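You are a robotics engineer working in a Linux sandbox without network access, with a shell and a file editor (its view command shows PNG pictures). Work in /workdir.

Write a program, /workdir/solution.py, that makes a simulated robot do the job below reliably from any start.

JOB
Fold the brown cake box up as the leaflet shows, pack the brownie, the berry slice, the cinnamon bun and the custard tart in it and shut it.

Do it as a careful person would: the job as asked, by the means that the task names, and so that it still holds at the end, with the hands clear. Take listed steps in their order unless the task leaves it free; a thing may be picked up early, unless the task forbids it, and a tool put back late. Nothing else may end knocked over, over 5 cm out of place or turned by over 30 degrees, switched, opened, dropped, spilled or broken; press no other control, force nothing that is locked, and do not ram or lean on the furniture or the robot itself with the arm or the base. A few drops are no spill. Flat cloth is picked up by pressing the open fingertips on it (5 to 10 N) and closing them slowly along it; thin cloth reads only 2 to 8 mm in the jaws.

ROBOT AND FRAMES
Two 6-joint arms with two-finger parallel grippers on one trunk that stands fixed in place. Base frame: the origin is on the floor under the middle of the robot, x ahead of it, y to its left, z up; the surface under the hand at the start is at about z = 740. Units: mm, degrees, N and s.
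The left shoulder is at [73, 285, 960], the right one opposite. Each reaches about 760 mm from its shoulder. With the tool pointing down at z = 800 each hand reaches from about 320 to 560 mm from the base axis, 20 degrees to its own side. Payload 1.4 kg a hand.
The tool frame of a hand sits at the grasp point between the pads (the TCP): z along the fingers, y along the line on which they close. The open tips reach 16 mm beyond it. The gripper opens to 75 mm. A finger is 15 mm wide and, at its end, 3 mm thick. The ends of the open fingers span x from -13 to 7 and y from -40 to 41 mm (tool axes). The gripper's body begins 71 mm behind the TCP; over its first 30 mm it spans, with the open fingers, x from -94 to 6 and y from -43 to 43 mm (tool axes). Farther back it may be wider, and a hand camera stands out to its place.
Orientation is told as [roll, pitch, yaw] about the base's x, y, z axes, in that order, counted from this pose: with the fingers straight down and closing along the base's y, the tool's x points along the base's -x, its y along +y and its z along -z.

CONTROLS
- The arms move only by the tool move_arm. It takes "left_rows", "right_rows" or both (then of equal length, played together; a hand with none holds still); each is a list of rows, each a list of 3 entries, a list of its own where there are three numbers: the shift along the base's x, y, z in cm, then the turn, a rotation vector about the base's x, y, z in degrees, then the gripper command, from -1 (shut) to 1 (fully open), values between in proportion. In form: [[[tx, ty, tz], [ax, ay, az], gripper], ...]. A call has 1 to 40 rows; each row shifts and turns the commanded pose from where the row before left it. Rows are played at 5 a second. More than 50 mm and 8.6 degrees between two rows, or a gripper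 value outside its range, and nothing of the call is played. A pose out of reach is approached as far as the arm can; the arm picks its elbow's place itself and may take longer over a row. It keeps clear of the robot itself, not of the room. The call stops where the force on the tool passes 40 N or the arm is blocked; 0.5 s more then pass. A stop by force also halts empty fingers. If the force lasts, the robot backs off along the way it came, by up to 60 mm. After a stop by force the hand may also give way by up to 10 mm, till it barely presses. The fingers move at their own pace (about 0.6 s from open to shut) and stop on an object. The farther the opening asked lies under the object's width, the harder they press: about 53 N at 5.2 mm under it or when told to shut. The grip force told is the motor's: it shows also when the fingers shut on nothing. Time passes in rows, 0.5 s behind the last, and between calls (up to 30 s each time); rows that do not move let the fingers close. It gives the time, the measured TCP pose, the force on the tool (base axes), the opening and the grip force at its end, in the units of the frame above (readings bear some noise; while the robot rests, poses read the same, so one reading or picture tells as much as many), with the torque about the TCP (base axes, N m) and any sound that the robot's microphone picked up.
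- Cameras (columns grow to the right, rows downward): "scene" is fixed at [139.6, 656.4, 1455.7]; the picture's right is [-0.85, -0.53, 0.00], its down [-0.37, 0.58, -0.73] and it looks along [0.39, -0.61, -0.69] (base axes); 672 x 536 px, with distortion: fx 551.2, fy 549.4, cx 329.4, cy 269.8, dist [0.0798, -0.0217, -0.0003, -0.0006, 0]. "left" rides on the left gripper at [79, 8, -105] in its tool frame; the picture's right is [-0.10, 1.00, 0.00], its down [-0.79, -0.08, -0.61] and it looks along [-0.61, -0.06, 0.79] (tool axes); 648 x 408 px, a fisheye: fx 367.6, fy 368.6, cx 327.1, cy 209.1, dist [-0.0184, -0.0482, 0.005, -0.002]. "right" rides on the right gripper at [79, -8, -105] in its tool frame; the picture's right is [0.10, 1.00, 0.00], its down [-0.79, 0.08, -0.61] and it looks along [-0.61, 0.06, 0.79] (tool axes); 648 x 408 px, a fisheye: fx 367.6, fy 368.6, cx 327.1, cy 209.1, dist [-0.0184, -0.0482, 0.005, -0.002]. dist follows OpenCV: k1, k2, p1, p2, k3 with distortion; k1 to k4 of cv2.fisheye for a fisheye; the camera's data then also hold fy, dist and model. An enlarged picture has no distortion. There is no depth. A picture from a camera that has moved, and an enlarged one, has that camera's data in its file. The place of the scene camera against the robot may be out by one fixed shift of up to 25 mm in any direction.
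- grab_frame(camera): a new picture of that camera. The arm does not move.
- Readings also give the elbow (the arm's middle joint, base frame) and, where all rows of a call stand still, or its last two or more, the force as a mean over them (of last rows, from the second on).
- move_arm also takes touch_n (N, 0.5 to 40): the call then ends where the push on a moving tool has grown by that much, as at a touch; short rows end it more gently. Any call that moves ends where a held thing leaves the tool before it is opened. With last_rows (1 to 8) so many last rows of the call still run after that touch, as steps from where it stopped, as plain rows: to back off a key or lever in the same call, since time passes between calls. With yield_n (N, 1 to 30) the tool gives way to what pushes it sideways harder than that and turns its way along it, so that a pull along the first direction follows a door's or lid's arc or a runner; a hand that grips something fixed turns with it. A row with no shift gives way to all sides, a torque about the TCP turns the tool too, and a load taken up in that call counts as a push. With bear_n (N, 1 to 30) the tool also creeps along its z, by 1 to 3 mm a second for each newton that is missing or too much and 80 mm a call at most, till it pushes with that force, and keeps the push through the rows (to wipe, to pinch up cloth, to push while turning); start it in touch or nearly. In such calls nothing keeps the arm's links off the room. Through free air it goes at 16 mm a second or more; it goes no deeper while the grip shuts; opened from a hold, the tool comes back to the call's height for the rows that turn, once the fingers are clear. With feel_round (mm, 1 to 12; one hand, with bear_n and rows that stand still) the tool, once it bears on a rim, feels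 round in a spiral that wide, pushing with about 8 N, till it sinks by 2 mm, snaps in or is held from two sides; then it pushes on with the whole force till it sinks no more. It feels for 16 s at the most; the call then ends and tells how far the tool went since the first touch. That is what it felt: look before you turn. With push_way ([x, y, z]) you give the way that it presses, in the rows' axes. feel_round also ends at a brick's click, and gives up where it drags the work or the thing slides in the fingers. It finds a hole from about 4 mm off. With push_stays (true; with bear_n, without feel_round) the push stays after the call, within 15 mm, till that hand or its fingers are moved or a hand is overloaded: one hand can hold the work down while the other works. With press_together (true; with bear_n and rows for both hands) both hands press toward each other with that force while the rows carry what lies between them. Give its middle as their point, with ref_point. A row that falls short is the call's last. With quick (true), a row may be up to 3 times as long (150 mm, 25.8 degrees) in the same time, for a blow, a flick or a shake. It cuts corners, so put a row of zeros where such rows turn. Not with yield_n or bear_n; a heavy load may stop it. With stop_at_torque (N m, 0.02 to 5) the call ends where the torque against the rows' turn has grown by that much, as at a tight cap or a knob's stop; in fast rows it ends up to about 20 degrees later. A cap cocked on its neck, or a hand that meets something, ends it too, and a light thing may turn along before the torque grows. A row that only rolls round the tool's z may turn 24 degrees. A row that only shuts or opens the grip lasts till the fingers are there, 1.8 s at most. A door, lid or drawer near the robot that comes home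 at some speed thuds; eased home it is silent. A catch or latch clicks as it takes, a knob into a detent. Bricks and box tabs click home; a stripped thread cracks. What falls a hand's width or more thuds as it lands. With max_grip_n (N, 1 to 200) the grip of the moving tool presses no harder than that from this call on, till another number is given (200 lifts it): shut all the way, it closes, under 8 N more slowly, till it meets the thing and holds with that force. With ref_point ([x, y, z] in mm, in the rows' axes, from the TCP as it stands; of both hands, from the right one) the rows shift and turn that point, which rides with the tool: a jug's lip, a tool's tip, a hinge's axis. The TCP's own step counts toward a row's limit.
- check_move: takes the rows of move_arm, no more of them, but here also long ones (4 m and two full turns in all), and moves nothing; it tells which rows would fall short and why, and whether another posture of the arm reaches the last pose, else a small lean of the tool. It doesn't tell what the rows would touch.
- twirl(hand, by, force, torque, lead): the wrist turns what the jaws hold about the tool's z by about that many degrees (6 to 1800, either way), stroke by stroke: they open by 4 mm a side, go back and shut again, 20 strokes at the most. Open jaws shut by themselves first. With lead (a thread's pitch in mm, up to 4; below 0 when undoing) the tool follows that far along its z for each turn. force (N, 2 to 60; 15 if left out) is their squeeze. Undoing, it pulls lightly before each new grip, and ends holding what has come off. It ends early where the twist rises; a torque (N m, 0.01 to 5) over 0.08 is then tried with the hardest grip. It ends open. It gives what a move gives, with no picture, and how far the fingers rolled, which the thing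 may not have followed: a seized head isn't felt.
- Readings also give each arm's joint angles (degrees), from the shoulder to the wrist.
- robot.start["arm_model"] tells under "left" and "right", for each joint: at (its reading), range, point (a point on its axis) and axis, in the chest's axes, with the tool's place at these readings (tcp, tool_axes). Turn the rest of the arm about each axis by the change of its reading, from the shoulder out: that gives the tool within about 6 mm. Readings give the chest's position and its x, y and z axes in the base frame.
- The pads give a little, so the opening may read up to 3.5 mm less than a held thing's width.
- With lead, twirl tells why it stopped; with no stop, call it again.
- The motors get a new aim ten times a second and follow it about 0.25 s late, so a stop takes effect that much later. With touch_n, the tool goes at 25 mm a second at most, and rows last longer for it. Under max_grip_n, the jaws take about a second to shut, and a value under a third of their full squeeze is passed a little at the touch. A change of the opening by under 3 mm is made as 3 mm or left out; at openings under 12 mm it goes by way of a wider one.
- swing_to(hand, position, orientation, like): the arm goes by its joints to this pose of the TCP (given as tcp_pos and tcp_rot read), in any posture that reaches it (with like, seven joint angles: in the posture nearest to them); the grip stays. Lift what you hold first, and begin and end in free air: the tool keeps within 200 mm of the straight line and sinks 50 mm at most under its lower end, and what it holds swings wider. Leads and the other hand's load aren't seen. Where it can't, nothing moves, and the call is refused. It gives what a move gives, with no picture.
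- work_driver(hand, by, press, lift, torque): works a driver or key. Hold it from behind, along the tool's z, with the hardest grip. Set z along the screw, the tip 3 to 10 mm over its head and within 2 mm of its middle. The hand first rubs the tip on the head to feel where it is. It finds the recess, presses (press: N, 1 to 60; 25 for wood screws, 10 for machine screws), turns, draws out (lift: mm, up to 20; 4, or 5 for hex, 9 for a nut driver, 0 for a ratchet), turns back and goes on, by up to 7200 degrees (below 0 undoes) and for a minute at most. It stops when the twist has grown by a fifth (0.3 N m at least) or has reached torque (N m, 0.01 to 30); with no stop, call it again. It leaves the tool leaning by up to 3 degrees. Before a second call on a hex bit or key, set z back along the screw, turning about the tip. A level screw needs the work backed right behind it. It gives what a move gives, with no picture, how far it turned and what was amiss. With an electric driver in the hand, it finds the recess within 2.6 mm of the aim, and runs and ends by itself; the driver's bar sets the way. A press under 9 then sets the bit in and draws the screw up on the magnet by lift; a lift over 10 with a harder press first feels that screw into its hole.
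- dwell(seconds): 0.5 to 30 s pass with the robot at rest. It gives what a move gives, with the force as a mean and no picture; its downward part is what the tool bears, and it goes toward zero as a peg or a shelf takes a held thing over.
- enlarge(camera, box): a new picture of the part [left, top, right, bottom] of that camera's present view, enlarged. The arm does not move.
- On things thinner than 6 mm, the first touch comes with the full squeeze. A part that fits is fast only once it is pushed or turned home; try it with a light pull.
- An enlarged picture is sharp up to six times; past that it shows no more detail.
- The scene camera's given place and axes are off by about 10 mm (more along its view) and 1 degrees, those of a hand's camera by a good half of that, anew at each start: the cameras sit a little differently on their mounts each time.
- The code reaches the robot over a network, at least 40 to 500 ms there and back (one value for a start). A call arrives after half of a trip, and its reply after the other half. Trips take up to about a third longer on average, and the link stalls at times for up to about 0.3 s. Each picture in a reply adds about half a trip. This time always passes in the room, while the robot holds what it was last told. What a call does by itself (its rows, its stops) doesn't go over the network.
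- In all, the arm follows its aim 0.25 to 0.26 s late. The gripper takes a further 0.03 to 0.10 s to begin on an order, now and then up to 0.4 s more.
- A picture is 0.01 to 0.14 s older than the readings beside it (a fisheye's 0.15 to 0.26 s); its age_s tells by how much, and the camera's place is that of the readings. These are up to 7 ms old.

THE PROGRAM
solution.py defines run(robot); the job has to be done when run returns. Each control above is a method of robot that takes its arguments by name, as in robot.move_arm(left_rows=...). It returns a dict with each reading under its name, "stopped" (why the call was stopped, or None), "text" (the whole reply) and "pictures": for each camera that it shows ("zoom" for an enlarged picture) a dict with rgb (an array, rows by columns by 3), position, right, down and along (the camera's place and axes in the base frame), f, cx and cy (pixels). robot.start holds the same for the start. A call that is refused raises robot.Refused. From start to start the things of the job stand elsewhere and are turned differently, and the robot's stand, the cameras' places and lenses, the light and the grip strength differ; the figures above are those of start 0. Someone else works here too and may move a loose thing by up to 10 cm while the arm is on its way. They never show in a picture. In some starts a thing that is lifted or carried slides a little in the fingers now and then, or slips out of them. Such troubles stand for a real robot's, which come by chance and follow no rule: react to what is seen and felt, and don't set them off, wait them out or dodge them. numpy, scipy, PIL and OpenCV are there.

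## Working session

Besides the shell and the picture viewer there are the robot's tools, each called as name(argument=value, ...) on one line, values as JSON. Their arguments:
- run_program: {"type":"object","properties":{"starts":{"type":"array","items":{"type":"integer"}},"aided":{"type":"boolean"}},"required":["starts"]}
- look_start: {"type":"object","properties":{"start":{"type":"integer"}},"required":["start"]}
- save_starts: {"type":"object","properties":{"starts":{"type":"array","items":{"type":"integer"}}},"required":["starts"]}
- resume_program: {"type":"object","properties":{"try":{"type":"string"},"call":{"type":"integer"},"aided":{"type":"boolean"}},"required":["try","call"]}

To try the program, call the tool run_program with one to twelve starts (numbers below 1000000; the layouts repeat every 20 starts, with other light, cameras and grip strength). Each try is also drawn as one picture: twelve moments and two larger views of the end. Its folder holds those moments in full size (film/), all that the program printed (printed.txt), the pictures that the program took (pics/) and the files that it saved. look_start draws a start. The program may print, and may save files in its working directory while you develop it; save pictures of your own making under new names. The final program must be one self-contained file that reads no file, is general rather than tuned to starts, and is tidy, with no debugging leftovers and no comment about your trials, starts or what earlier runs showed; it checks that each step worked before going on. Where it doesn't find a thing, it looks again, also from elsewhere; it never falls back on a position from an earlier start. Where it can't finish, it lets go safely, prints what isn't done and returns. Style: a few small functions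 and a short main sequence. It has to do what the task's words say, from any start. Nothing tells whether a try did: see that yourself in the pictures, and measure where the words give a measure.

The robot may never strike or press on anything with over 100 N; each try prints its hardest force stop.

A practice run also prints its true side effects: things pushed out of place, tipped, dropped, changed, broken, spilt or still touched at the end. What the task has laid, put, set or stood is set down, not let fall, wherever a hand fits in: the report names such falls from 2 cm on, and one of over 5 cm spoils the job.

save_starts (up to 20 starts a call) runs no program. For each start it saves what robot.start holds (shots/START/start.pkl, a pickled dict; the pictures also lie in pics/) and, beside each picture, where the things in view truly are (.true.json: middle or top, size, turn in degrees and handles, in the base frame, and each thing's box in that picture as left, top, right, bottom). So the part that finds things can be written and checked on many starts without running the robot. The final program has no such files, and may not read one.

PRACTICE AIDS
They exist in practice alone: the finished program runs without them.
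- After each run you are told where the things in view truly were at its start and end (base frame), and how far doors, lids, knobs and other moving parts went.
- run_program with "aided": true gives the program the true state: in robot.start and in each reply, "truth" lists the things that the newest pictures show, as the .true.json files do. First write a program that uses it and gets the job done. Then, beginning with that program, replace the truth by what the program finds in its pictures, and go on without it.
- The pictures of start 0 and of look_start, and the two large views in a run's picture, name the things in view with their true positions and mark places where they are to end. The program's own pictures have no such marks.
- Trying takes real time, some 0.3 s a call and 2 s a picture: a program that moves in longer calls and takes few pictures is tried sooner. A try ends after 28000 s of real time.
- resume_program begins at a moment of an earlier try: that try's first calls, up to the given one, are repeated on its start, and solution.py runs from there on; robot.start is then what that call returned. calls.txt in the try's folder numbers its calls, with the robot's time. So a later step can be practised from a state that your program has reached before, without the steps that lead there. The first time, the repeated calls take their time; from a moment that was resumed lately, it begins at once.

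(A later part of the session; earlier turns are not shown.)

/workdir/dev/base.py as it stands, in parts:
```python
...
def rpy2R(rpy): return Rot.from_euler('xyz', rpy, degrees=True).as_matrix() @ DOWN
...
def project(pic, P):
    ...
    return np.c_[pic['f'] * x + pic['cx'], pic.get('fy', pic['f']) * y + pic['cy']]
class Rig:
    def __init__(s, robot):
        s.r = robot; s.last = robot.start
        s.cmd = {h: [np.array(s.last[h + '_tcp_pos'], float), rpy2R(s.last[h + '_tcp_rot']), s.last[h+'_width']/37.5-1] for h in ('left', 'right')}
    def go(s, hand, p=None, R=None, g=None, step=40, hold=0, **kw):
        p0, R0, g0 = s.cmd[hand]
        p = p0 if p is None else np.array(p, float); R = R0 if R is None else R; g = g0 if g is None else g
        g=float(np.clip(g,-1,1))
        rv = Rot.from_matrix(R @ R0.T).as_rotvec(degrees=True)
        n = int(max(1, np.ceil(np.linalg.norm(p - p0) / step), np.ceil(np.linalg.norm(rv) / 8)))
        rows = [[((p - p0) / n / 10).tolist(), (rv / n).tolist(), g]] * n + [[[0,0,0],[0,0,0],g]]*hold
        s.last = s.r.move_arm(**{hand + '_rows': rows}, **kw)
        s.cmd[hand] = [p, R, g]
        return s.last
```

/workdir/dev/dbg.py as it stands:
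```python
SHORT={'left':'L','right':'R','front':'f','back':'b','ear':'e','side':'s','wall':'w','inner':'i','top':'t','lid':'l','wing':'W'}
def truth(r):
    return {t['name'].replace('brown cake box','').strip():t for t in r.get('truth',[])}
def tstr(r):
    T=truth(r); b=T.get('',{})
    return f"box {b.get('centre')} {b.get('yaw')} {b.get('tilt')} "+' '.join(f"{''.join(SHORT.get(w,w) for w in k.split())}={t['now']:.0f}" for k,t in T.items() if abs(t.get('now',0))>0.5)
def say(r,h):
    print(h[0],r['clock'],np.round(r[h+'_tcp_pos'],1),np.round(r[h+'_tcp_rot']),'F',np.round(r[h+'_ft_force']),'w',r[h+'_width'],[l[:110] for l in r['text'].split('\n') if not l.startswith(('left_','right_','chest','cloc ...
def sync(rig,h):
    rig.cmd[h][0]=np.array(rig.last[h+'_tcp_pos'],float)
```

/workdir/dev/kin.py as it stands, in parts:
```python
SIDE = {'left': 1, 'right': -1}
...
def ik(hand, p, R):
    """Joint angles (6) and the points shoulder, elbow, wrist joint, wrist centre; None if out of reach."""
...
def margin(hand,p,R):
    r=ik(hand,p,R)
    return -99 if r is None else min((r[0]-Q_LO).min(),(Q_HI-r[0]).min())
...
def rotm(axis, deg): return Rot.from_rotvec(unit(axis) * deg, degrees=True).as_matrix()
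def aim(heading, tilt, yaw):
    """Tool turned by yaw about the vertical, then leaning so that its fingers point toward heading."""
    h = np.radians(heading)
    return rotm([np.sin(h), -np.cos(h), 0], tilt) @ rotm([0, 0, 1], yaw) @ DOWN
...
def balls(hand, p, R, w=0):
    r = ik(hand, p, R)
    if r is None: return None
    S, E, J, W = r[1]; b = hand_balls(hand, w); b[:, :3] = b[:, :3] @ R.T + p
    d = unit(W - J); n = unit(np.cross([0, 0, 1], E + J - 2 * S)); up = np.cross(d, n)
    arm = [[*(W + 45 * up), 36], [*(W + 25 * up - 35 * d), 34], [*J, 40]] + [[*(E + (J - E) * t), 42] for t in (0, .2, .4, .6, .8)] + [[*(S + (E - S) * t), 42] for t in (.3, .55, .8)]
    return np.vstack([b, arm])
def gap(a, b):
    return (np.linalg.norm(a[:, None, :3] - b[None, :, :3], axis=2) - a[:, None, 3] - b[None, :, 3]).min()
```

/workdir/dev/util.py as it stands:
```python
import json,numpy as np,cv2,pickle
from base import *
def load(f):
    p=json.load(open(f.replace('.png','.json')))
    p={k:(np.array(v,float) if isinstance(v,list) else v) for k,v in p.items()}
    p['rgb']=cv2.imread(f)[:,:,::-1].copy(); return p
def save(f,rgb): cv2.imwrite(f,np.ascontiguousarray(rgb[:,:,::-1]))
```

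run_program(starts=[3], aided=true)

```text
start 3: the program ran to its end; ended at 111 s after 36 calls; force stops 0; side effects: cake box is still touched; picture: runs/008_start3/film.png
truly, at the start (base frame, mm): brown cake box middle [283.0, -35.0, 741.0], turned -13.0 degrees; brownie middle [447.0, -247.0, 759.0], turned -48.0 degrees; brown cake box inside top [284.0, -34.0, 743.0], turned -13.0 degrees; berry slice middle [503.0, -316.0, 759.0], turned -54.0 degrees; cinnamon bun middle [374.0, -307.0, 761.0], turned -31.0 degrees; custard tart middle [430.0, -374.0, 759.0], turned -51.0 degrees; brown cake box left side middle [174.0, -11.0, 741.0], turned to 0.0 degrees (shut 90.0, open 0.0); brown cake box front wall middle [258.0, -150.0, 741.0], turned to -0.0 degrees (shut 90.0, open 0.0); brown cake box right side middle [393.0, -60.0, 741.0], turned to 0.0 degrees (shut 90.0, open 0.0); brown cake box back wall middle [309.0, 79.0, 741.0], turned to -0.0 degrees (shut 90.0, open 0.0); brown cake box wall top middle [251.0, -178.0, 741.0], turned to -0.0 degrees (shut 90.0, open 0.0); brown cake box inner wall middle [245.0, -206.0, 741.0], turned to 0.0 degrees (shut 90.0, open 0.0); brown cake box left front ear middle [148.0, -125.0, 741.0], turned to -0.0 degrees (shut 90.0, open 0.0); brown cake box right front ear middle [367.0, -174.0, 741.0], turned to -0.0 degrees (shut 90.0, open 0.0); brown cake box left back ear middle [200.0, 103.0, 741.0], turned to 0.0 degrees (shut 90.0, open 0.0); serving slate middle [439.0, -311.0, 744.0], turned -51.0 degrees
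truly, at the end (base frame, mm): brown cake box middle [286.0, -39.0, 741.0], turned -13.0 degrees; brownie middle [447.0, -247.0, 759.0], turned -48.0 degrees; brown cake box inside top [286.0, -37.0, 743.0], turned -13.0 degrees; berry slice middle [503.0, -316.0, 759.0], turned -54.0 degrees; cinnamon bun middle [374.0, -307.0, 761.0], turned -31.0 degrees; custard tart middle [430.0, -374.0, 759.0], turned -51.0 degrees; brown cake box back wall middle [313.0, 76.0, 741.0], turned to 0.0 degrees (shut 90.0, open 0.0); brown cake box right side middle [395.0, -64.0, 741.0], turned to 0.0 degrees (shut 90.0, open 0.0); brown cake box right front ear middle [368.0, -179.0, 742.0], turned to 0.0 degrees (shut 90.0, open 0.0); brown cake box right back ear middle [422.0, 49.0, 742.0], turned to 0.0 degrees (shut 90.0, open 0.0); brown cake box front wall middle [259.0, -153.0, 742.0], turned to -0.0 degrees (shut 90.0, open 0.0); brown cake box left back ear middle [204.0, 101.0, 742.0], turned to 0.0 degrees (shut 90.0, open 0.0); brown cake box left side middle [177.0, -13.0, 742.0], turned to 0.0 degrees (shut 90.0, open 0.0); brown cake box wall top middle [252.0, -181.0, 742.0], turned to -0.0 degrees (shut 90.0, open 0.0); brown cake box lid middle [339.0, 185.0, 742.0], turned to -0.0 degrees (shut 90.0, open 0.0); brown cake box inner wall middle [246.0, -209.0, 742.0], turned to -0.0 degrees (shut 90.0, open 0.0)
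truly, parts that move: brown cake box left side turns from 90 (shut) to 0 (open) degrees: 0 at the start, 0 to 0 on the way, 0 at the end; brown cake box front wall turns from 90 (shut) to 0 (open) degrees: -0 at the start, -0 to -0 on the way, -0 at the end; brown cake box right side turns from 90 (shut) to 0 (open) degrees: 0 at the start, 0 to 1.3 on the way, 0 at the end; brown cake box back wall turns from 90 (shut) to 0 (open) degrees: -0 at the start, -0 to -0 on the way, 0 at the end; brown cake box wall top turns from 90 (shut) to 0 (open) degrees: -0 at the start, -0 to -0 on the way, -0 at the end; brown cake box inner wall turns from 90 (shut) to 0 (open) degrees: 0 at the start, 0 to 0 on the way, -0 at the end; brown cake box left front ear turns from 90 (shut) to 0 (open) degrees: -0 at the start, -0 to -0 on the way, -0 at the end; brown cake box right front ear turns from 90 (shut) to 0 (open) degrees: -0 at the start, -0 to -0 on the way, 0 at the end
l 5.8 [312.1   5.3 766.6] [ -0. -25. -60.] F [-2.  4. 19.] w 0.0  box [284.0, -35.0, 741.0] -13.0 0 
(145, 0) [154.6  -1.6] [ 5. -2.  4.] [ 18.  10. -13.] box [284.0, -36.0, 741.0] -13.0 0 
(130, 0) [144.   -1.5] [ 6. -1.  3.] [ 19.   8. -13.] box [284.0, -36.0, 741.0] -13.0 0 
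(120, 0) [142.1  -2.4] [ 7. -3.  6.] [ 20.   6. -13.] box [284.0, -36.0, 741.0] -13.0 0 
(119, 5) [142.   -0.6] [ 6. -2. -2.] [ 19.   6. -13.] box [284.0, -36.0, 741.0] -13.0 0 Rs=1
(118, 11) [119.1   7.5] [ 2.  1. -1.] [ 18.  11. -13.] box [283.0, -36.0, 741.0] -13.0 0 Rs=1
(116, 18) [116.2  15.1] [ 2. -0. -1.] [ 18.  12. -13.] box [284.0, -36.0, 741.0] -13.0 0 Rs=1
(112, 26) [112.8  22.9] [2. 1. 0.] [ 18.  11. -13.] box [284.0, -36.0, 741.0] -13.0 0 Rs=1
(105, 32) [105.9  29.3] [ 2.  0. -1.] [ 18.  12. -13.] box [284.0, -36.0, 741.0] -13.0 0 Rs=1
(135, 20) [135.8  19.7] [-3. -0.  1.] [ 18.  11. -13.] box [284.0, -36.0, 741.0] -13.0 0 Rs=1
(160, 10) [160.6   9.1] [-2.  0.  1.] [ 18.  11. -13.] box [284.0, -36.0, 741.0] -13.0 0 Rs=1
(135, 4) [135.7   1.7] [3. 0. 0.] [ 18.  12. -13.] box [284.0, -36.0, 741.0] -13.0 0 
(110, 25) [109.   22.5] [ 2.  0. -1.] [ 17.  12. -13.] box [284.0, -36.0, 741.0] -13.0 0 
(95, 30) [94.4 27.5] [ 1. -0. -2.] [ 17.  12. -13.] box [284.0, -36.0, 741.0] -13.0 0 
(140, 25) [140.2  23.7] [-2.  0.  1.] [ 18.  11. -13.] box [284.0, -36.0, 741.0] -13.0 0 
(120, 25) [119.2  22.3] [ 1.  1. -0.] [ 17.  12. -13.] box [284.0, -36.0, 741.0] -13.0 0 
(80, 30) [79.9 28. ] [ 2. -0. -2.] [ 18.  12. -13.] box [284.0, -36.0, 741.0] -13.0 0 
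(125, 30) [126.2  29. ] [-3. -0.  1.] [ 18.  12. -13.] box [284.0, -36.0, 741.0] -13.0 0 
(65, 30) [64.7 27.5] [1. 1. 0.] [ 18.  12. -13.] box [284.0, -37.0, 741.0] -13.0 0 
(125, 30) [125.2  29.5] [-2.  0.  2.] [ 18.  12. -13.] box [284.0, -37.0, 741.0] -13.0 0 
(50, 30) [50.  28.1] [ 1.  0. -0.] [ 18.  12. -13.] box [284.0, -37.0, 741.0] -13.0 0 
(125, 30) [126.1  29.3] [-2.  0.  1.] [ 18.  12. -13.] box [285.0, -37.0, 741.0] -13.0 0 
(30, 25) [30.6 24.4] [ 2.  0. -1.] [ 18.  12. -13.] box [285.0, -37.0, 741.0] -13.0 0 
(125, 30) [125.6  29.1] [-1.  0. -0.] [ 18.  12. -13.] box [285.0, -37.0, 741.0] -13.0 0 
box [285.0, -37.0, 741.0] -13.0 0 
box [285.0, -37.0, 741.0] -13.0 0 
box [285.0, -38.0, 741.0] -13.0 0 
box [286.0, -39.0, 741.0] -13.0 0
```

```bash
cd /workdir; cat > dev/e2.py <<'E'
def run(robot):
    rig=Rig(robot)
    T=truth(robot.start)
    c=np.array(T['']['centre']);a=T['']['yaw'];c[2]=740
    Rb=Rot.from_euler('z',a,degrees=True).as_matrix()
    B=lambda u,v,z:c+Rb@[u,v,z]
    rig.go('left',B(-25,70,120),aim(-50,25,10),-1)
    rig.go('left',B(-25,70,35))
    r=robot.move_arm(left_rows=[[[0,0,0],[0,0,0],-1]]*8,bear_n=20,push_stays=True,push_way=[0,0,-1]); say(r,'left')
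    R=rotm(Rb@[0,1,0],20)@aim(a+90,0,a+90)
    w=30; g=w/37.5-1
    off=R@[0,-w/2,16]; print(off@Rb)
    V=-75
    rig.go('right',B(155,V,100)-off,R,g)
    rig.go('right',B(155,V,20)-off)
    say(rig.go('right',B(155,V,-15)-off,touch_n=3,step=3),'right'); sync(rig,'right')
    z=(rig.cmd['right'][0]+off)[2]-740+1; print(z)
    def go(u,dz,show=True):
        r=rig.go('right',B(u,V,z+dz)-off,step=5); p=(np.array(r['right_tcp_pos'])+rpy2R(r['right_tcp_rot'])@[0,-w/2,16]-c)@Rb
        if show: print((u,dz),np.round(p[[0,2]]-[0,z],1),np.round(r['right_mean force'] if 'right_mean force' in r else r['right_ft_force']),np.round(r['right_tcp_rot']),tstr(r),'REACH' in r['text'].upper())
    robot.grab_frame(camera='right')
    for u,dz in ((140,0),(130,0),(122,0),(121,5),(120,11),(118,18),(112,24),(105,28),(135,10),(150,5)): go(u,dz)
    robot.grab_frame(camera='right')
    for u,dz in ((135,4),(110,20),(95,25),(140,20),(120,25),(80,30),(125,30),(65,30),(125,30),(50,30),(125,30)): go(u,dz)
    for k in (2,5,10): print(tstr(robot.dwell(seconds=k)))
    robot.grab_frame(camera='right')
E
cat > tmp/t.py <<'E'
exec(open('dev/base.py').read()); exec(open('dev/kin.py').read())
np.set_printoptions(precision=1,suppress=True)
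c=np.array([283,-35,740.]);a=-13;Rb=rotm([0,0,1],a);B=lambda u,v,z:c+Rb@[u,v,z]
L=balls('left',B(-25,70,17),aim(-50,25,10))
R=rotm(Rb@[0,1,0],20)@aim(a+90,0,a+90);off=R@[0,-15,16]
print([(round(margin('right',B(u,-75,z)-off,R)),round(gap(L,balls('right',B(u,-75,z)-off,R,30)))) for u,z in((155,100),(155,0),(90,30),(50,30))])
E
python3 tmp/t.py
cat dev/base.py dev/kin.py dev/dbg.py dev/e2.py > solution.py
```

```text
[(4, 131), (21, 112), (27, 69), (33, 53)]
```

run_program(starts=[3], aided=true)

```text
start 3: the program crashed; ended at 8 s after 8 calls; force stops 0; side effects: none; picture: runs/009_start3/film.png
truly, at the start (base frame, mm): brown cake box middle [283.0, -35.0, 741.0], turned -13.0 degrees; brownie middle [447.0, -247.0, 759.0], turned -48.0 degrees; brown cake box inside top [284.0, -34.0, 743.0], turned -13.0 degrees; berry slice middle [503.0, -316.0, 759.0], turned -54.0 degrees; cinnamon bun middle [374.0, -307.0, 761.0], turned -31.0 degrees; custard tart middle [430.0, -374.0, 759.0], turned -51.0 degrees; brown cake box left side middle [174.0, -11.0, 741.0], turned to 0.0 degrees (shut 90.0, open 0.0); brown cake box front wall middle [258.0, -150.0, 741.0], turned to -0.0 degrees (shut 90.0, open 0.0); brown cake box right side middle [393.0, -60.0, 741.0], turned to 0.0 degrees (shut 90.0, open 0.0); brown cake box back wall middle [309.0, 79.0, 741.0], turned to -0.0 degrees (shut 90.0, open 0.0); brown cake box wall top middle [251.0, -178.0, 741.0], turned to -0.0 degrees (shut 90.0, open 0.0); brown cake box inner wall middle [245.0, -206.0, 741.0], turned to 0.0 degrees (shut 90.0, open 0.0); brown cake box left front ear middle [148.0, -125.0, 741.0], turned to -0.0 degrees (shut 90.0, open 0.0); brown cake box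 right front ear middle [367.0, -174.0, 741.0], turned to -0.0 degrees (shut 90.0, open 0.0); brown cake box left back ear middle [200.0, 103.0, 741.0], turned to 0.0 degrees (shut 90.0, open 0.0); serving slate middle [439.0, -311.0, 744.0], turned -51.0 degrees
truly, at the end (base frame, mm): brown cake box middle [283.0, -35.0, 741.0], turned -13.0 degrees; brownie middle [447.0, -247.0, 759.0], turned -48.0 degrees; brown cake box inside top [284.0, -34.0, 743.0], turned -13.0 degrees; berry slice middle [503.0, -316.0, 759.0], turned -54.0 degrees; cinnamon bun middle [374.0, -307.0, 761.0], turned -31.0 degrees; custard tart middle [430.0, -374.0, 759.0], turned -51.0 degrees; brown cake box back wall middle [309.0, 79.0, 741.0], turned to -0.0 degrees (shut 90.0, open 0.0); brown cake box left back ear middle [200.0, 103.0, 741.0], turned to 0.0 degrees (shut 90.0, open 0.0); brown cake box left side middle [174.0, -11.0, 741.0], turned to 0.0 degrees (shut 90.0, open 0.0); brown cake box right back ear middle [418.0, 54.0, 741.0], turned to 0.0 degrees (shut 90.0, open 0.0); brown cake box lid middle [334.0, 189.0, 741.0], turned to 0.0 degrees (shut 90.0, open 0.0); brown cake box right side middle [393.0, -60.0, 741.0], turned to 0.0 degrees (shut 90.0, open 0.0); brown cake box left lid wing middle [235.0, 214.0, 741.0], turned to 0.0 degrees (shut 90.0, open 0.0); brown cake box right lid wing middle [434.0, 169.0, 741.0], turned to 0.0 degrees (shut 90.0, open 0.0); brown cake box front wall middle [258.0, -150.0, 741.0], turned to -0.0 degrees (shut 90.0, open 0.0); brown cake box left front ear middle [148.0, -125.0, 741.0], turned to -0.0 degrees (shut 90.0, open 0.0)
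truly, parts that move: brown cake box left side turns from 90 (shut) to 0 (open) degrees: 0 at the start, 0 to 0 on the way, 0 at the end; brown cake box front wall turns from 90 (shut) to 0 (open) degrees: -0 at the start, -0 to -0 on the way, -0 at the end; brown cake box right side turns from 90 (shut) to 0 (open) degrees: 0 at the start, 0 to 0 on the way, 0 at the end; brown cake box back wall turns from 90 (shut) to 0 (open) degrees: -0 at the start, -0 to -0 on the way, -0 at the end; brown cake box wall top turns from 90 (shut) to 0 (open) degrees: -0 at the start, -0 to -0 on the way, -0 at the end; brown cake box inner wall turns from 90 (shut) to 0 (open) degrees: 0 at the start, 0 to 0 on the way, 0 at the end; brown cake box left front ear turns from 90 (shut) to 0 (open) degrees: -0 at the start, -0 to -0 on the way, -0 at the end; brown cake box right front ear turns from 90 (shut) to 0 (open) degrees: -0 at the start, -0 to -0 on the way, -0 at the end
l 3.4 [274.8  39.2 787.7] [-22. -12.  13.] F [1. 0. 0.] w 0.0 ["left hand out of reach, approached as far as the arm can: row 1 (row 1: the arm would meet the robot's body; s"] box [283.0, -35.0, 741.0] -13.0 0 
[ 8.62306702e+00 -1.35076137e-15 -2.01653841e+01]
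r 7.9 [ 277.6 -338.3  917.2] [ 0. -0.  0.] F [ 0. -0.  1.] w 29.9 ['stops so far: 2'] box [283.0, -35.0, 741.0] -13.0 0 
158.03461591754046
Traceback (most recent call last):
  File "solution.py", line 112, in run
    for u,dz in ((140,0),(130,0),(122,0),(121,5),(120,11),(118,18),(112,24),(105,28),(135,10),(150,5)): go(u,dz)
                                                                                                        ~~^^^^^^
  File "solution.py", line 109, in go
    r=rig.go('right',B(u,V,z+dz)-off,step=5); p=(np.array(r['right_tcp_pos'])+rpy2R(r['right_tcp_rot'])@[0,-w/2,16]-c)@Rb
  File "solution.py", line 31, in go
    s.last = s.r.move_arm(**{hand + '_rows': rows}, **kw)
             ~~~~~~~~~~~~^^^^^^^^^^^^^^^^^^^^^^^^^^^^^^^^
Refused: the rows must be a list of 1 to 40 entries
```

```bash
cd /workdir; cat runs/009_start3/calls.txt | cut -c1-400
```

```text
1 1.4 s move_arm
2 2.6 s move_arm
3 3.4 s move_arm
4 4.2 s move_arm
5 4.9 s move_arm
6 7.9 s move_arm
7 8.0 s grab_frame
```

View /workdir/runs/009_start3/film/11_8s.png

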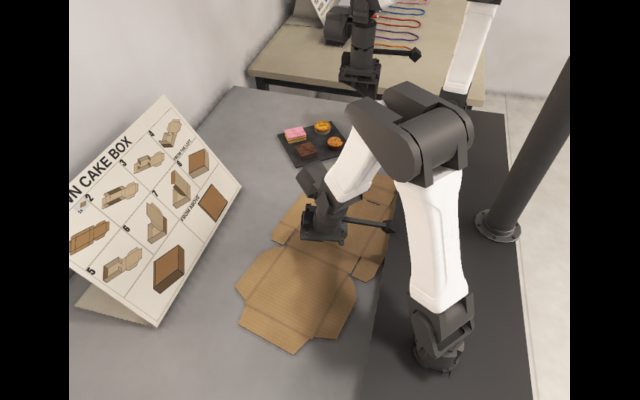

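```bash
cd /workdir; cat > tmp/t.py <<'E'
import sys; sys.path.insert(0,'dev')
from util import *
# corner pixels read from the 500x400 contact sheets
obs={'top front-left':{4:(286,258),9:(274,288),10:(270,320),13:(328,270),18:(338,266),19:(303,292),15:(338,279),8:(322,308)},'bottom front-left':{4:(285,284),9:(275,312),10:(273,335),13:(327,287),18:(336,281),19:(304,313),15:(337,296)},
'top rear-left':{4:(448,308),10:(385,358),13:(468,322),18:(443,276),19:(468,367),15:(477,343)}}
from scipy.optimize import least_squares
for n,o in obs.items():
    pics={i:pickle.load(open(f'shots/{i}/start.pkl','rb'))['pictures']['scene'] for i in o}
    r=least_squares(lambda X:np.concatenate([project(pics[i],X)[0]-np.array(o[i])*[1.344,1.34] for i in o]),[100,400,880.],loss='soft_l1')
    print(n,r.x.round(),r.fun.round())
E
python3 tmp/t.py
```

```text
top front-left [171. 397. 824.] [ -1.  14.  -0. -29.   1.  -3.   9.  -3. -27.   2.  11.   3.  -7.  20.
   1.  -1.]
bottom front-left [160. 415. 792.] [  3.   8.  -1. -33.  -2.  -1.  12.  -2. -22.  -1.  11.   3.  -3.  18.]
top rear-left [-70. 455. 889.] [  0.  20. -12.  27.  16.  -4. -14.  28.  15.  -1.  -1.  -5.]
```

```bash
cd /workdir; cat > dev/e3.py <<'E'
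import re
def run(robot):
    s=robot.start
    p0=np.array(s['left_tcp_pos']);R0=rpy2R(s['left_tcp_rot'])
    for y,z,R,name in [(200,z,aim(0,0,0),'down') for z in (660,690,720,760,790,820)]+[(200,z,aim(0,30,0),'t30') for z in (760,800,840)]+[(200,z,aim(0,0,-130),'rev') for z in (760,800)]+[(200,760,aim(0,0,-90),'side'),(200,760,aim(0,30,-90),'side30'),(520,760,aim(0,0,0),'y520'),(470,760,aim(0,0,0),'y470')]:
        p=np.array([380,y,z]);rv=Rot.from_matrix(R@R0.T).as_rotvec(degrees=True)
        rows=[[[(380-p0[0])/10,(y-p0[1])/10,-5],[0,0,0],1],[[0,0,(z-p0[2])/10+5],rv.tolist(),1]]+[[[-0.7,0,0],[0,0,0],1]]*38
        t=robot.check_move(left_rows=rows)['text']
        m=re.search(r'row (\d+)',t)
        x=380-7*(int(m.group(1))-2) if m else None
        print(name,y,z,x,None if x is None else np.round([x,y,z]+R@[79,8,-105]),t[:200].replace('\n',' '))
E
cat dev/base.py dev/kin.py dev/dbg.py dev/e3.py > solution.py
```

```text
(no output)
```

run_program(starts=[8])

```text
start 8: the program ran to its end; ended at 1 s after 15 calls; force stops 0; side effects: none; picture: runs/010_start8/film.png
truly, at the start (base frame, mm): brown cake box middle [421.0, 246.0, 741.0], turned -10.0 degrees; brownie middle [485.0, -137.0, 759.0], turned -7.0 degrees; brown cake box inside top [421.0, 247.0, 743.0], turned -10.0 degrees; berry slice middle [573.0, -152.0, 759.0], turned -13.0 degrees; cinnamon bun middle [469.0, -230.0, 761.0], turned 10.0 degrees; custard tart middle [556.0, -244.0, 759.0], turned -10.0 degrees; brown cake box left front ear middle [289.0, 150.0, 741.0], turned to -0.0 degrees (shut 90.0, open 0.0); brown cake box inner wall middle [389.0, 74.0, 741.0], turned to 0.0 degrees (shut 90.0, open 0.0); brown cake box wall top middle [394.0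, 102.0, 741.0], turned to -0.0 degrees (shut 90.0, open 0.0); brown cake box front wall middle [400.0, 130.0, 741.0], turned to -0.0 degrees (shut 90.0, open 0.0); brown cake box left side middle [311.0, 266.0, 741.0], turned to 0.0 degrees (shut 90.0, open 0.0); brown cake box right front ear middle [510.0, 110.0, 741.0], turned to -0.0 degrees (shut 90.0, open 0.0); brown cake box left back ear middle [332.0, 381.0, 741.0], turned to 0.0 degrees (shut 90.0, open 0.0); brown cake box right side middle [531.0, 225.0, 741.0], turned to 0.0 degrees (shut 90.0, open 0.0); brown cake box back wall middle [442.0, 361.0, 741.0], turned to -0.0 degrees (shut 90.0, open 0.0)
truly, at the end (base frame, mm): brown cake box middle [421.0, 246.0, 741.0], turned -10.0 degrees; brownie middle [485.0, -137.0, 759.0], turned -7.0 degrees; brown cake box inside top [421.0, 247.0, 743.0], turned -10.0 degrees; berry slice middle [573.0, -152.0, 759.0], turned -13.0 degrees; cinnamon bun middle [469.0, -230.0, 761.0], turned 10.0 degrees; custard tart middle [556.0, -244.0, 759.0], turned -10.0 degrees; brown cake box left front ear middle [289.0, 150.0, 741.0], turned to -0.0 degrees (shut 90.0, open 0.0); brown cake box inner wall middle [389.0, 74.0, 741.0], turned to 0.0 degrees (shut 90.0, open 0.0); brown cake box wall top middle [394.0, 102.0, 741.0], turned to -0.0 degrees (shut 90.0, open 0.0); brown cake box front wall middle [400.0, 130.0, 741.0], turned to -0.0 degrees (shut 90.0, open 0.0); brown cake box left side middle [311.0, 266.0, 741.0], turned to 0.0 degrees (shut 90.0, open 0.0); brown cake box right front ear middle [510.0, 110.0, 741.0], turned to -0.0 degrees (shut 90.0, open 0.0); brown cake box left back ear middle [332.0, 381.0, 741.0], turned to 0.0 degrees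 (shut 90.0, open 0.0); brown cake box right side middle [531.0, 225.0, 741.0], turned to 0.0 degrees (shut 90.0, open 0.0); brown cake box back wall middle [442.0, 361.0, 741.0], turned to -0.0 degrees (shut 90.0, open 0.0)
truly, parts that move: brown cake box left front ear turns from 90 (shut) to 0 (open) degrees: -0 at the start, -0 to -0 on the way, -0 at the end; brown cake box inner wall turns from 90 (shut) to 0 (open) degrees: 0 at the start, 0 to 0 on the way, 0 at the end; brown cake box wall top turns from 90 (shut) to 0 (open) degrees: -0 at the start, -0 to -0 on the way, -0 at the end; brown cake box front wall turns from 90 (shut) to 0 (open) degrees: -0 at the start, -0 to -0 on the way, -0 at the end; brown cake box left side turns from 90 (shut) to 0 (open) degrees: 0 at the start, 0 to 0 on the way, 0 at the end; brown cake box right front ear turns from 90 (shut) to 0 (open) degrees: -0 at the start, -0 to -0 on the way, -0 at the end; brown cake box left back ear turns from 90 (shut) to 0 (open) degrees: 0 at the start, 0 to 0 on the way, 0 at the end; brown cake box right side turns from 90 (shut) to 0 (open) degrees: 0 at the start, 0 to 0 on the way, 0 at the end
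(row 30: the arm would meet the robot's body; short by 7.0 mm and 0.0 degrees; no clear posture reaches the last pose from he
down 200 790 163 [ 84. 208. 895.] left hand would fall short: row 33, 34, 35, 36, 37, 38, 39, 40 (row 33: the arm would meet the robot's body; short by 8.0 mm and 0.0 degrees; no clear posture reaches the last pose from here)
down 200 820 163 [ 84. 208. 925.] left hand would fall short: row 33, 34, 35, 36, 37, 38, 39, 40 (row 33: the arm would meet the robot's body; short by 8.0 mm and 0.0 degrees; no clear posture reaches the last pose from here)
t30 200 760 310 [189. 208. 811.] left hand would fall short: row 12, 13, 14, 15, 16, 17, 18, 19, 20, 21, 22, 23, 24, 25, 26, 27, 28, 29, 30, 31, 32, 33, 34, 35, 36, 37, 38, 39, 40 (row 12: the arm would meet the robot's body; short b
t30 200 800 310 [189. 208. 851.] left hand would fall short: row 12, 13, 14, 15, 16, 17, 18, 19, 20, 21, 22, 23, 24, 25, 26, 27, 28, 29, 30, 31, 32, 33, 34, 35, 36, 37, 38, 39, 40 (row 12: the arm would meet the robot's body; short b
t30 200 840 212 [ 91. 208. 891.] left hand would fall short: row 26, 27, 28, 29, 30, 31, 32, 33, 34, 35, 36, 37, 38, 39, 40 (row 26: the arm would meet the robot's body; short by 5.0 mm and 0.0 degrees; no clear posture reaches the l
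rev 200 760 268 [325. 255. 865.] left hand would fall short: row 18, 19, 20, 21, 22, 23, 24, 25, 26, 27, 28, 29, 30, 31, 32, 33, 34, 35, 36, 37, 38, 39, 40 (row 18: the arm would meet the robot's body; short by 3.0 mm and 0.0 degrees
rev 200 800 261 [318. 255. 905.] left hand would fall short: row 19, 20, 21, 22, 23, 24, 25, 26, 27, 28, 29, 30, 31, 32, 33, 34, 35, 36, 37, 38, 39, 40 (row 19: the arm would meet the robot's body; short by 10.0 mm and 0.0 degrees; n
side 200 760 219 [227. 279. 865.] left hand would fall short: row 25, 26, 27, 28, 29, 30, 31, 32, 33, 34, 35, 36, 37, 38, 39, 40 (row 25: the arm would meet the robot's body; short by 9.0 mm and 0.0 degrees; no clear posture reaches t
side30 200 760 247 [201. 279. 855.] left hand would fall short: row 21, 22, 23, 24, 25, 26, 27, 28, 29, 30, 31, 32, 33, 34, 35, 36, 37, 38, 39, 40 (row 21: the arm would meet the robot's body; short by 6.0 mm and 0.0 degrees; no clear p
y520 520 760 None None every row is in reach
y470 470 760 163 [ 84. 478. 865.] left hand would fall short: row 33, 34, 35, 36, 37, 38, 39, 40 (row 33: the arm would meet the robot's body; short by 8.0 mm and 0.0 degrees; no clear posture reaches the last pose from here; it does
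```

```bash
cd /workdir; cut -c1-48 runs/010_start8/printed.txt | head -5
```

```text
down 200 660 247 [168. 208. 765.] left hand woul
down 200 690 261 [182. 208. 795.] left hand woul
down 200 720 261 [182. 208. 825.] left hand woul
down 200 760 184 [105. 208. 865.] left hand woul
down 200 790 163 [ 84. 208. 895.] left hand woul
```

```bash
cd /workdir; cat >> dev/kin.py <<'E'
def fk(hand, q):
    s = SIDE[hand]; q = np.radians(q); up = np.array([0, 0, 1.0])
    e = np.array([np.cos(q[0]), -s * np.sin(q[0]), 0]); n = np.cross(up, e)
    way = lambda a: np.cos(a) * e + np.sin(a) * up
    a1 = np.pi / 2 - q[1]; a2 = a1 - q[2]; d = way(a2 - q[3]); b = s * (q[4] - np.pi / 2)
    W = np.array([60.0, 300.0 * s, 960.0]) + 20 * e + 264 * way(a1) + 245 * way(a2) + 60 * way(a2 + np.pi / 2) + 74 * d
    z = np.cos(b) * d + np.sin(b) * n
    y = np.cos(q[5]) * (np.cos(b) * n - np.sin(b) * d) - s * np.sin(q[5]) * np.cross(d, n)
    R = np.column_stack([np.cross(y, z), y, z])
    return W + R @ [44.0, 0, 166.3], R
def box_gap(b, lo, hi):
    return (np.linalg.norm(np.maximum(0, np.maximum(np.array(lo) - b[:, :3], b[:, :3] - hi)), axis=1) - b[:, 3]).min()
def chest_gap(b): return box_gap(b[:-3], [-100, -440, 780], [160, 440, 838])
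E
cat > dev/rig.py <<'E'
class Rig:
    def __init__(s, robot):
        s.r = robot; s.last = robot.start; s.cmd = {}; s.w = {h: 75.0 for h in SIDE}
        for h in SIDE: s.sync(h); s.w[h] = float(np.clip(s.last[h + '_width'], 0, 75))
    def pose(s, h): return np.array(s.last[h + '_tcp_pos'], float), rpy2R(s.last[h + '_tcp_rot'])
    def sync(s, h): s.cmd[h] = s.pose(h)
    def rows(s, h, way, step, turn):
        (p0, R0), w0, out = s.cmd[h], s.w[h], []
        for p, R, w in way:
            rv = Rot.from_matrix(R @ R0.T).as_rotvec(degrees=True)
            n = int(max(1, np.ceil(np.linalg.norm(p - p0) / step), np.ceil(np.linalg.norm(rv) / turn)))
            out += [[((p - p0) / n / 10).tolist(), (rv / n).tolist(), float(np.clip(w / 37.5 - 1, -1, 1))]] * n
            p0, R0, w0 = p, R, w
        s.cmd[h], s.w[h] = (p0, R0), w0
        return out
    def call(s, hands, **kw):
        s.last = s.r.move_arm(**kw)
        odd = [l[:200] for l in s.last['text'].split('\n') if not l.startswith(('left_', 'right_', 'chest', 'clock', 'stops so')) and 'joints allow' not in l]
        if odd and not ('touch_n' in kw and len(odd) == 1 and s.last['stopped']): print('  !', odd)
        if s.last['stopped'] or 'out of reach' in s.last['text']:
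            for h in hands: s.sync(h)
            return False
        return True
    def path(s, h, way, step=40, turn=8, hold=0, **kw):
        rows = s.rows(h, way, step, turn); rows += [[[0, 0, 0], [0, 0, 0], rows[-1][2]]] * hold
        return all(s.call([h], **{h + '_rows': rows[i:i + 40]}, **kw) for i in range(0, len(rows), 40))
    def go(s, h, p=None, R=None, w=None, **kw):
        return s.path(h, [(s.cmd[h][0] if p is None else np.array(p, float), s.cmd[h][1] if R is None else R, s.w[h] if w is None else w)], **kw)
    def transit(s, h, p, R, w):
        s.sync(h)
        q0, q1 = ik(h, *s.cmd[h])[0], ik(h, p, R)[0]
        n = int(np.abs(q1 - q0).max() / 5) + 1
        return s.path(h, [(*fk(h, q0 + (q1 - q0) * (i + 1) / n), w) for i in range(n)])
    def bear(s, h, force, n=8):
        s.call([h], **{h + '_rows': [[[0, 0, 0], [0, 0, 0], s.w[h] / 37.5 - 1]] * n}, bear_n=force, push_stays=True, push_way=[0, 0, -1])
E
python3 - <<'E'
s=open('/workdir/dev/base.py').read(); open('/workdir/dev/base.py','w').write(s[:s.index('class Rig')])
E
cat > dev/e2.py <<'E'
def setup(T):
    c=np.array(T['centre']);a=T['yaw'];c[2]=740
    Rb=rotm([0,0,1],a)
    return c,a,Rb,lambda u,v,z:c+Rb@[u,v,z]
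def plan(T):
    c,a,Rb,B=setup(T)
    return (B(10,-55,17),aim(55,35,55)),rotm(Rb@[0,1,0],10)@aim(a-90,0,a+90-180),70
def run(robot):
    rig=Rig(robot)
    T=truth(robot.start)['']
    c,a,Rb,B=setup(T); (ph,Rh),R,V=plan(T)
    w=30
    off=R@[0,w/2,16]; print(off@Rb)
    rig.transit('left',B(155,V,100)-off,R,w)
    rig.transit('right',ph+[0,0,80],Rh,0)
    rig.go('right',ph+[0,0,15])
    rig.bear('right',20); say(rig.last,'right'); print(rig.last['right_joint angles'],ik('right',*rig.pose('right'))[0])
    rig.go('left',B(155,V,20)-off)
    rig.go('left',B(155,V,-15)-off,touch_n=3,step=3)
    z=(rig.cmd['left'][0]+off)[2]-740+1; print(z)
    def go(u,dz,show=True):
        rig.go('left',B(u,V,z+dz)-off,step=5); r=rig.last; p,Rm=rig.pose('left'); p=(p+Rm@[0,w/2,16]-c)@Rb
        if show: print((u,dz),np.round(p[[0,2]]-[0,z],1),np.round(r['left_ft_force']),np.round(r['left_tcp_rot']),tstr(r))
    robot.grab_frame(camera='left')
    for u,dz in ((140,0),(130,0),(122,0),(121,5),(120,11),(118,18),(112,24),(105,28),(135,10),(150,5)): go(u,dz)
    robot.grab_frame(camera='left')
    for u,dz in ((135,4),(110,20),(95,25),(140,20),(120,25),(80,30),(125,30),(65,30),(125,30),(50,30),(125,30)): go(u,dz)
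    for k in (2,5,10): print(tstr(robot.dwell(seconds=k)))
    robot.grab_frame(camera='left')
E
cat dev/base.py dev/kin.py dev/rig.py dev/dbg.py dev/e2.py > solution.py
cat > tmp/t.py <<'E'
exec(open('solution.py').read())
np.set_printoptions(precision=1,suppress=True)
T={'centre':[368,164,741.],'yaw':2}
c,a,Rb,B=setup(T); (ph,Rh),R,V=plan(T)
H=balls('right',ph,Rh);print(ik('right',ph,Rh)[0],fk('right',ik('right',ph,Rh)[0])[0],ph,chest_gap(H))
off=R@[0,15,16]
print([(round(margin('left',B(u,V,z)-off,R)),round(gap(H,balls('left',B(u,V,z)-off,R,30)))) for u,z in((155,60),(155,0),(90,30),(50,30))])
E
python3 tmp/t.py
```

```text
[51.6 48.8 92.8  3.5 88.1 -2.8] [379.9 109.4 757. ] [379.9 109.4 757. ] 131.81782616168312
[(9, 63), (19, 59), (29, 11), (35, -12)]
```

```bash
cd /workdir; cat > tmp/t.py <<'E'
exec(open('solution.py').read())
import itertools
np.set_printoptions(precision=1,suppress=True)
T={'centre':[368,164,741.],'yaw':2}
c,a,Rb,B=setup(T); (ph,Rh),R,V=plan(T)
off=R@[0,15,16]
Ws=[balls('left',B(u,V,z)-off,R,30) for u,z in((155,0),(90,30),(50,30))]
res=[]
for u,v,h,t,y in itertools.product((-30,0,30),(-70,-40),(30,60,90),(30,40),(-30,0,30,60,90,120,150)):
    Rh=aim(h,t,y);ph=B(u,v,3)-16*Rh[:,2]
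    if margin('right',ph,Rh)<8: continue
    H=balls('right',ph,Rh)
    res.append((round(min(gap(H,W) for W in Ws)),round(chest_gap(H)),round((H[:,2]-H[:,3])[[5,6,7,8,9,10,16,17,18,19,20,21,26]].min()-740),u,v,h,t,y))
for r in sorted(res)[::-1][:25]: print(r)
E
python3 tmp/t.py
```

```text
(91, 18, 18, -30, -70, 30, 40, 150)
(88, 40, 38, -30, -70, 60, 40, 150)
(85, 47, 38, -30, -70, 60, 40, -30)
(83, 40, 38, -30, -70, 30, 40, 120)
(81, 88, 18, -30, -70, 90, 40, -30)
(80, 17, 18, -30, -40, 30, 40, 150)
(77, 26, 42, -30, -70, 30, 40, -30)
(76, 147, 18, 30, -70, 90, 40, -30)
(76, 118, 18, 0, -70, 90, 40, -30)
(76, 75, 42, -30, -70, 90, 40, 150)
(74, 58, 42, -30, -70, 60, 40, 120)
(73, 77, 38, 0, -70, 60, 40, -30)
(73, 31, 37, -30, -70, 30, 30, 150)
(70, 70, 38, 0, -70, 60, 40, 150)
(70, 51, 47, -30, -70, 60, 30, 150)
(69, 39, 38, -30, -40, 60, 40, 150)
(69, 39, 38, -30, -40, 30, 40, 120)
(68, 79, 38, -30, -70, 90, 40, 0)
(68, 47, 18, 0, -70, 30, 40, 150)
(67, 56, 47, -30, -70, 60, 30, -30)
(66, 109, 38, 0, -70, 90, 40, 0)
(66, 107, 38, 30, -70, 60, 40, -30)
(65, 139, 38, 30, -70, 90, 40, 0)
(64, 51, 47, -30, -70, 30, 30, 120)
(63, 90, 37, -30, -70, 90, 30, -30)
```

```bash
cd /workdir; sed -i 's/return (B(10,-55,17),aim(55,35,55))/return (B(0,-70,3)-16*aim(60,40,-30)[:,2],aim(60,40,-30))/' dev/e2.py; cat dev/base.py dev/kin.py dev/rig.py dev/dbg.py dev/e2.py > solution.py
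```

```text
(no output)
```

run_program(starts=[10], aided=true)

```text
start 10: the program ran to its end; ended at 76 s after 33 calls; force stops 0; side effects: cake box is still touched; picture: runs/011_start10/film.png
truly, at the start (base frame, mm): brown cake box middle [368.0, 164.0, 741.0], turned 2.0 degrees; brownie middle [612.0, -214.0, 759.0], turned -116.0 degrees; brown cake box inside top [368.0, 166.0, 743.0], turned 2.0 degrees; berry slice middle [570.0, -293.0, 759.0], turned -122.0 degrees; cinnamon bun middle [529.0, -170.0, 761.0], turned -99.0 degrees; custard tart middle [488.0, -248.0, 759.0], turned -119.0 degrees; brown cake box left front ear middle [260.0, 43.0, 741.0], turned to -0.0 degrees (shut 90.0, open 0.0); brown cake box front wall middle [372.0, 47.0, 741.0], turned to -0.0 degrees (shut 90.0, open 0.0); brown cake box wall top middle [373.0, 18.0, 741.0], turned to -0.0 degrees (shut 90.0, open 0.0); brown cake box inner wall middle [374.0, -10.0, 741.0], turned to -0.0 degrees (shut 90.0, open 0.0); brown cake box left side middle [256.0, 160.0, 741.0], turned to 0.0 degrees (shut 90.0, open 0.0); brown cake box right front ear middle [484.0, 51.0, 741.0], turned to -0.0 degrees (shut 90.0, open 0.0); brown cake box left back ear middle [252.0, 277.0, 741.0], turned to 0.0 degrees (shut 90.0, open 0.0); brown cake box right side middle [480.0, 168.0, 741.0], turned to 0.0 degrees (shut 90.0, open 0.0); brown cake box back wall middle [364.0, 282.0, 741.0], turned to -0.0 degrees (shut 90.0, open 0.0); brown cake box right back ear middle [476.0, 285.0, 741.0], turned to 0.0 degrees (shut 90.0, open 0.0)
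truly, at the end (base frame, mm): brown cake box middle [384.0, 200.0, 741.0], turned 4.0 degrees; brownie middle [612.0, -214.0, 759.0], turned -116.0 degrees; brown cake box inside top [384.0, 202.0, 743.0], turned 4.0 degrees; berry slice middle [570.0, -293.0, 759.0], turned -122.0 degrees; cinnamon bun middle [529.0, -170.0, 761.0], turned -99.0 degrees; custard tart middle [488.0, -248.0, 759.0], turned -119.0 degrees; brown cake box front wall middle [393.0, 83.0, 742.0], turned to 0.0 degrees (shut 90.0, open 0.0); brown cake box wall top middle [395.0, 55.0, 742.0], turned to -0.0 degrees (shut 90.0, open 0.0); brown cake box right side middle [496.0, 209.0, 742.0], turned to 0.0 degrees (shut 90.0, open 0.0); brown cake box inner wall middle [397.0, 26.0, 742.0], turned to -0.0 degrees (shut 90.0, open 0.0); brown cake box right back ear middle [487.0, 325.0, 742.0], turned to 0.0 degrees (shut 90.0, open 0.0); brown cake box left front ear middle [281.0, 75.0, 742.0], turned to 0.0 degrees (shut 90.0, open 0.0); brown cake box right front ear middle [504.0, 92.0, 742.0], turned to 0.0 degrees (shut 90.0, open 0.0); brown cake box left side middle [272.0, 192.0, 742.0], turned to 0.0 degrees (shut 90.0, open 0.0); brown cake box back wall middle [375.0, 317.0, 741.0], turned to -0.0 degrees (shut 90.0, open 0.0); brown cake box right lid wing middle [468.0, 440.0, 742.0], turned to 0.0 degrees (shut 90.0, open 0.0)
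truly, parts that move: brown cake box left front ear turns from 90 (shut) to 0 (open) degrees: -0 at the start, -0 to -0 on the way, 0 at the end; brown cake box front wall turns from 90 (shut) to 0 (open) degrees: -0 at the start, -0 to -0 on the way, 0 at the end; brown cake box wall top turns from 90 (shut) to 0 (open) degrees: -0 at the start, -0 to -0 on the way, -0 at the end; brown cake box inner wall turns from 90 (shut) to 0 (open) degrees: -0 at the start, -0 to -0 on the way, -0 at the end; brown cake box left side turns from 90 (shut) to 0 (open) degrees: 0 at the start, 0 to 0 on the way, 0 at the end; brown cake box right front ear turns from 90 (shut) to 0 (open) degrees: -0 at the start, -0 to -0 on the way, 0 at the end; brown cake box left back ear turns from 90 (shut) to 0 (open) degrees: 0 at the start, 0 to 0 on the way, 0 at the end; brown cake box right side turns from 90 (shut) to 0 (open) degrees: 0 at the start, 0 to 0 on the way, 0 at the end
[ 1.19937455e+01  1.76423411e-15 -1.83616467e+01]
r 14.6 [373.7 104.7 763.4] [ 47.   1. -29.] F [-4. -6. 16.] w 0.0  box [379.0, 189.0, 741.0] 4.0 0 
[42.9, 47.4, 0.0, 113.5, -26.6, 75.7, 78.0] [ 42.91746727  47.39177311 113.57068786 -26.66936404  75.7118574
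  78.09190066]
13.63835328680068
(140, 0) [139.5   0. ] [ 4. -0. -0.] [-10.   0. -88.] box [383.0, 198.0, 741.0] 4.0 0 
(130, 0) [129.9  -0.5] [ 3. -1. -0.] [-10.   0. -88.] box [383.0, 199.0, 741.0] 4.0 0 
(122, 0) [121.3  -0.9] [ 3. -0. -0.] [-10.   0. -88.] box [383.0, 199.0, 741.0] 4.0 0 
(121, 5) [122.7   3.6] [ 3. -0. -1.] [-10.   0. -88.] box [383.0, 199.0, 741.0] 4.0 0 
(120, 11) [120.7  10.3] [ 3. -0. -1.] [-10.   0. -88.] box [383.0, 200.0, 742.0] 4.0 0 
(118, 18) [119.2  16.3] [ 3.  1. -0.] [-10.   0. -88.] box [383.0, 200.0, 742.0] 4.0 0 
(112, 24) [113.1  22.8] [ 2. -0. -2.] [-10.   0. -88.] box [384.0, 200.0, 742.0] 4.0 0 
(105, 28) [105.4  27.1] [2. 0. 0.] [-10.   0. -88.] box [384.0, 200.0, 741.0] 4.0 0 
(135, 10) [137.3  10.8] [-3.  2.  0.] [-10.   0. -88.] box [384.0, 200.0, 741.0] 4.0 0 
(150, 5) [150.7   7. ] [-2.  0.  0.] [-10.   0. -88.] box [384.0, 200.0, 741.0] 4.0 0 
(135, 4) [134.5   4.5] [ 3. -0.  0.] [-10.   0. -88.] box [384.0, 200.0, 741.0] 4.0 0 
(110, 20) [109.5  19.5] [ 3.  1. -1.] [-10.   0. -88.] box [384.0, 200.0, 741.0] 4.0 0 
(95, 25) [95.1 24.9] [ 3. -1. -0.] [-10.   0. -88.] box [384.0, 200.0, 741.0] 4.0 0 
(140, 20) [141.2  21.1] [-4.  1.  0.] [-10.   0. -88.] box [384.0, 200.0, 741.0] 4.0 0 
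(120, 25) [119.7  24.5] [ 3. -1. -1.] [-10.   0. -88.] box [384.0, 200.0, 741.0] 4.0 0 
(80, 30) [80.2 31.4] [ 2. -1. -1.] [-10.   0. -88.] box [384.0, 200.0, 741.0] 4.0 0 
(125, 30) [127.3  32.1] [ 1. -1.  1.] [-10.   0. -88.] box [384.0, 200.0, 741.0] 4.0 0 
(65, 30) [66.  30.9] [ 2. -0. -0.] [-10.   0. -88.] box [384.0, 200.0, 741.0] 4.0 0 
(125, 30) [125.9  31.9] [-3.  1.  0.] [-10.   0. -88.] box [384.0, 200.0, 741.0] 4.0 0 
(50, 30) [50.5 30.7] [ 2. -0. -1.] [-10.   0. -88.] box [384.0, 200.0, 741.0] 4.0 0 
(125, 30) [126.3  32.6] [-4.  1.  0.] [-10.  -0. -88.] box [384.0, 200.0, 741.0] 4.0 0 
box [384.0, 200.0, 741.0] 4.0 0 
box [384.0, 200.0, 741.0] 4.0 0 
box [384.0, 200.0, 741.0] 4.0 0
```

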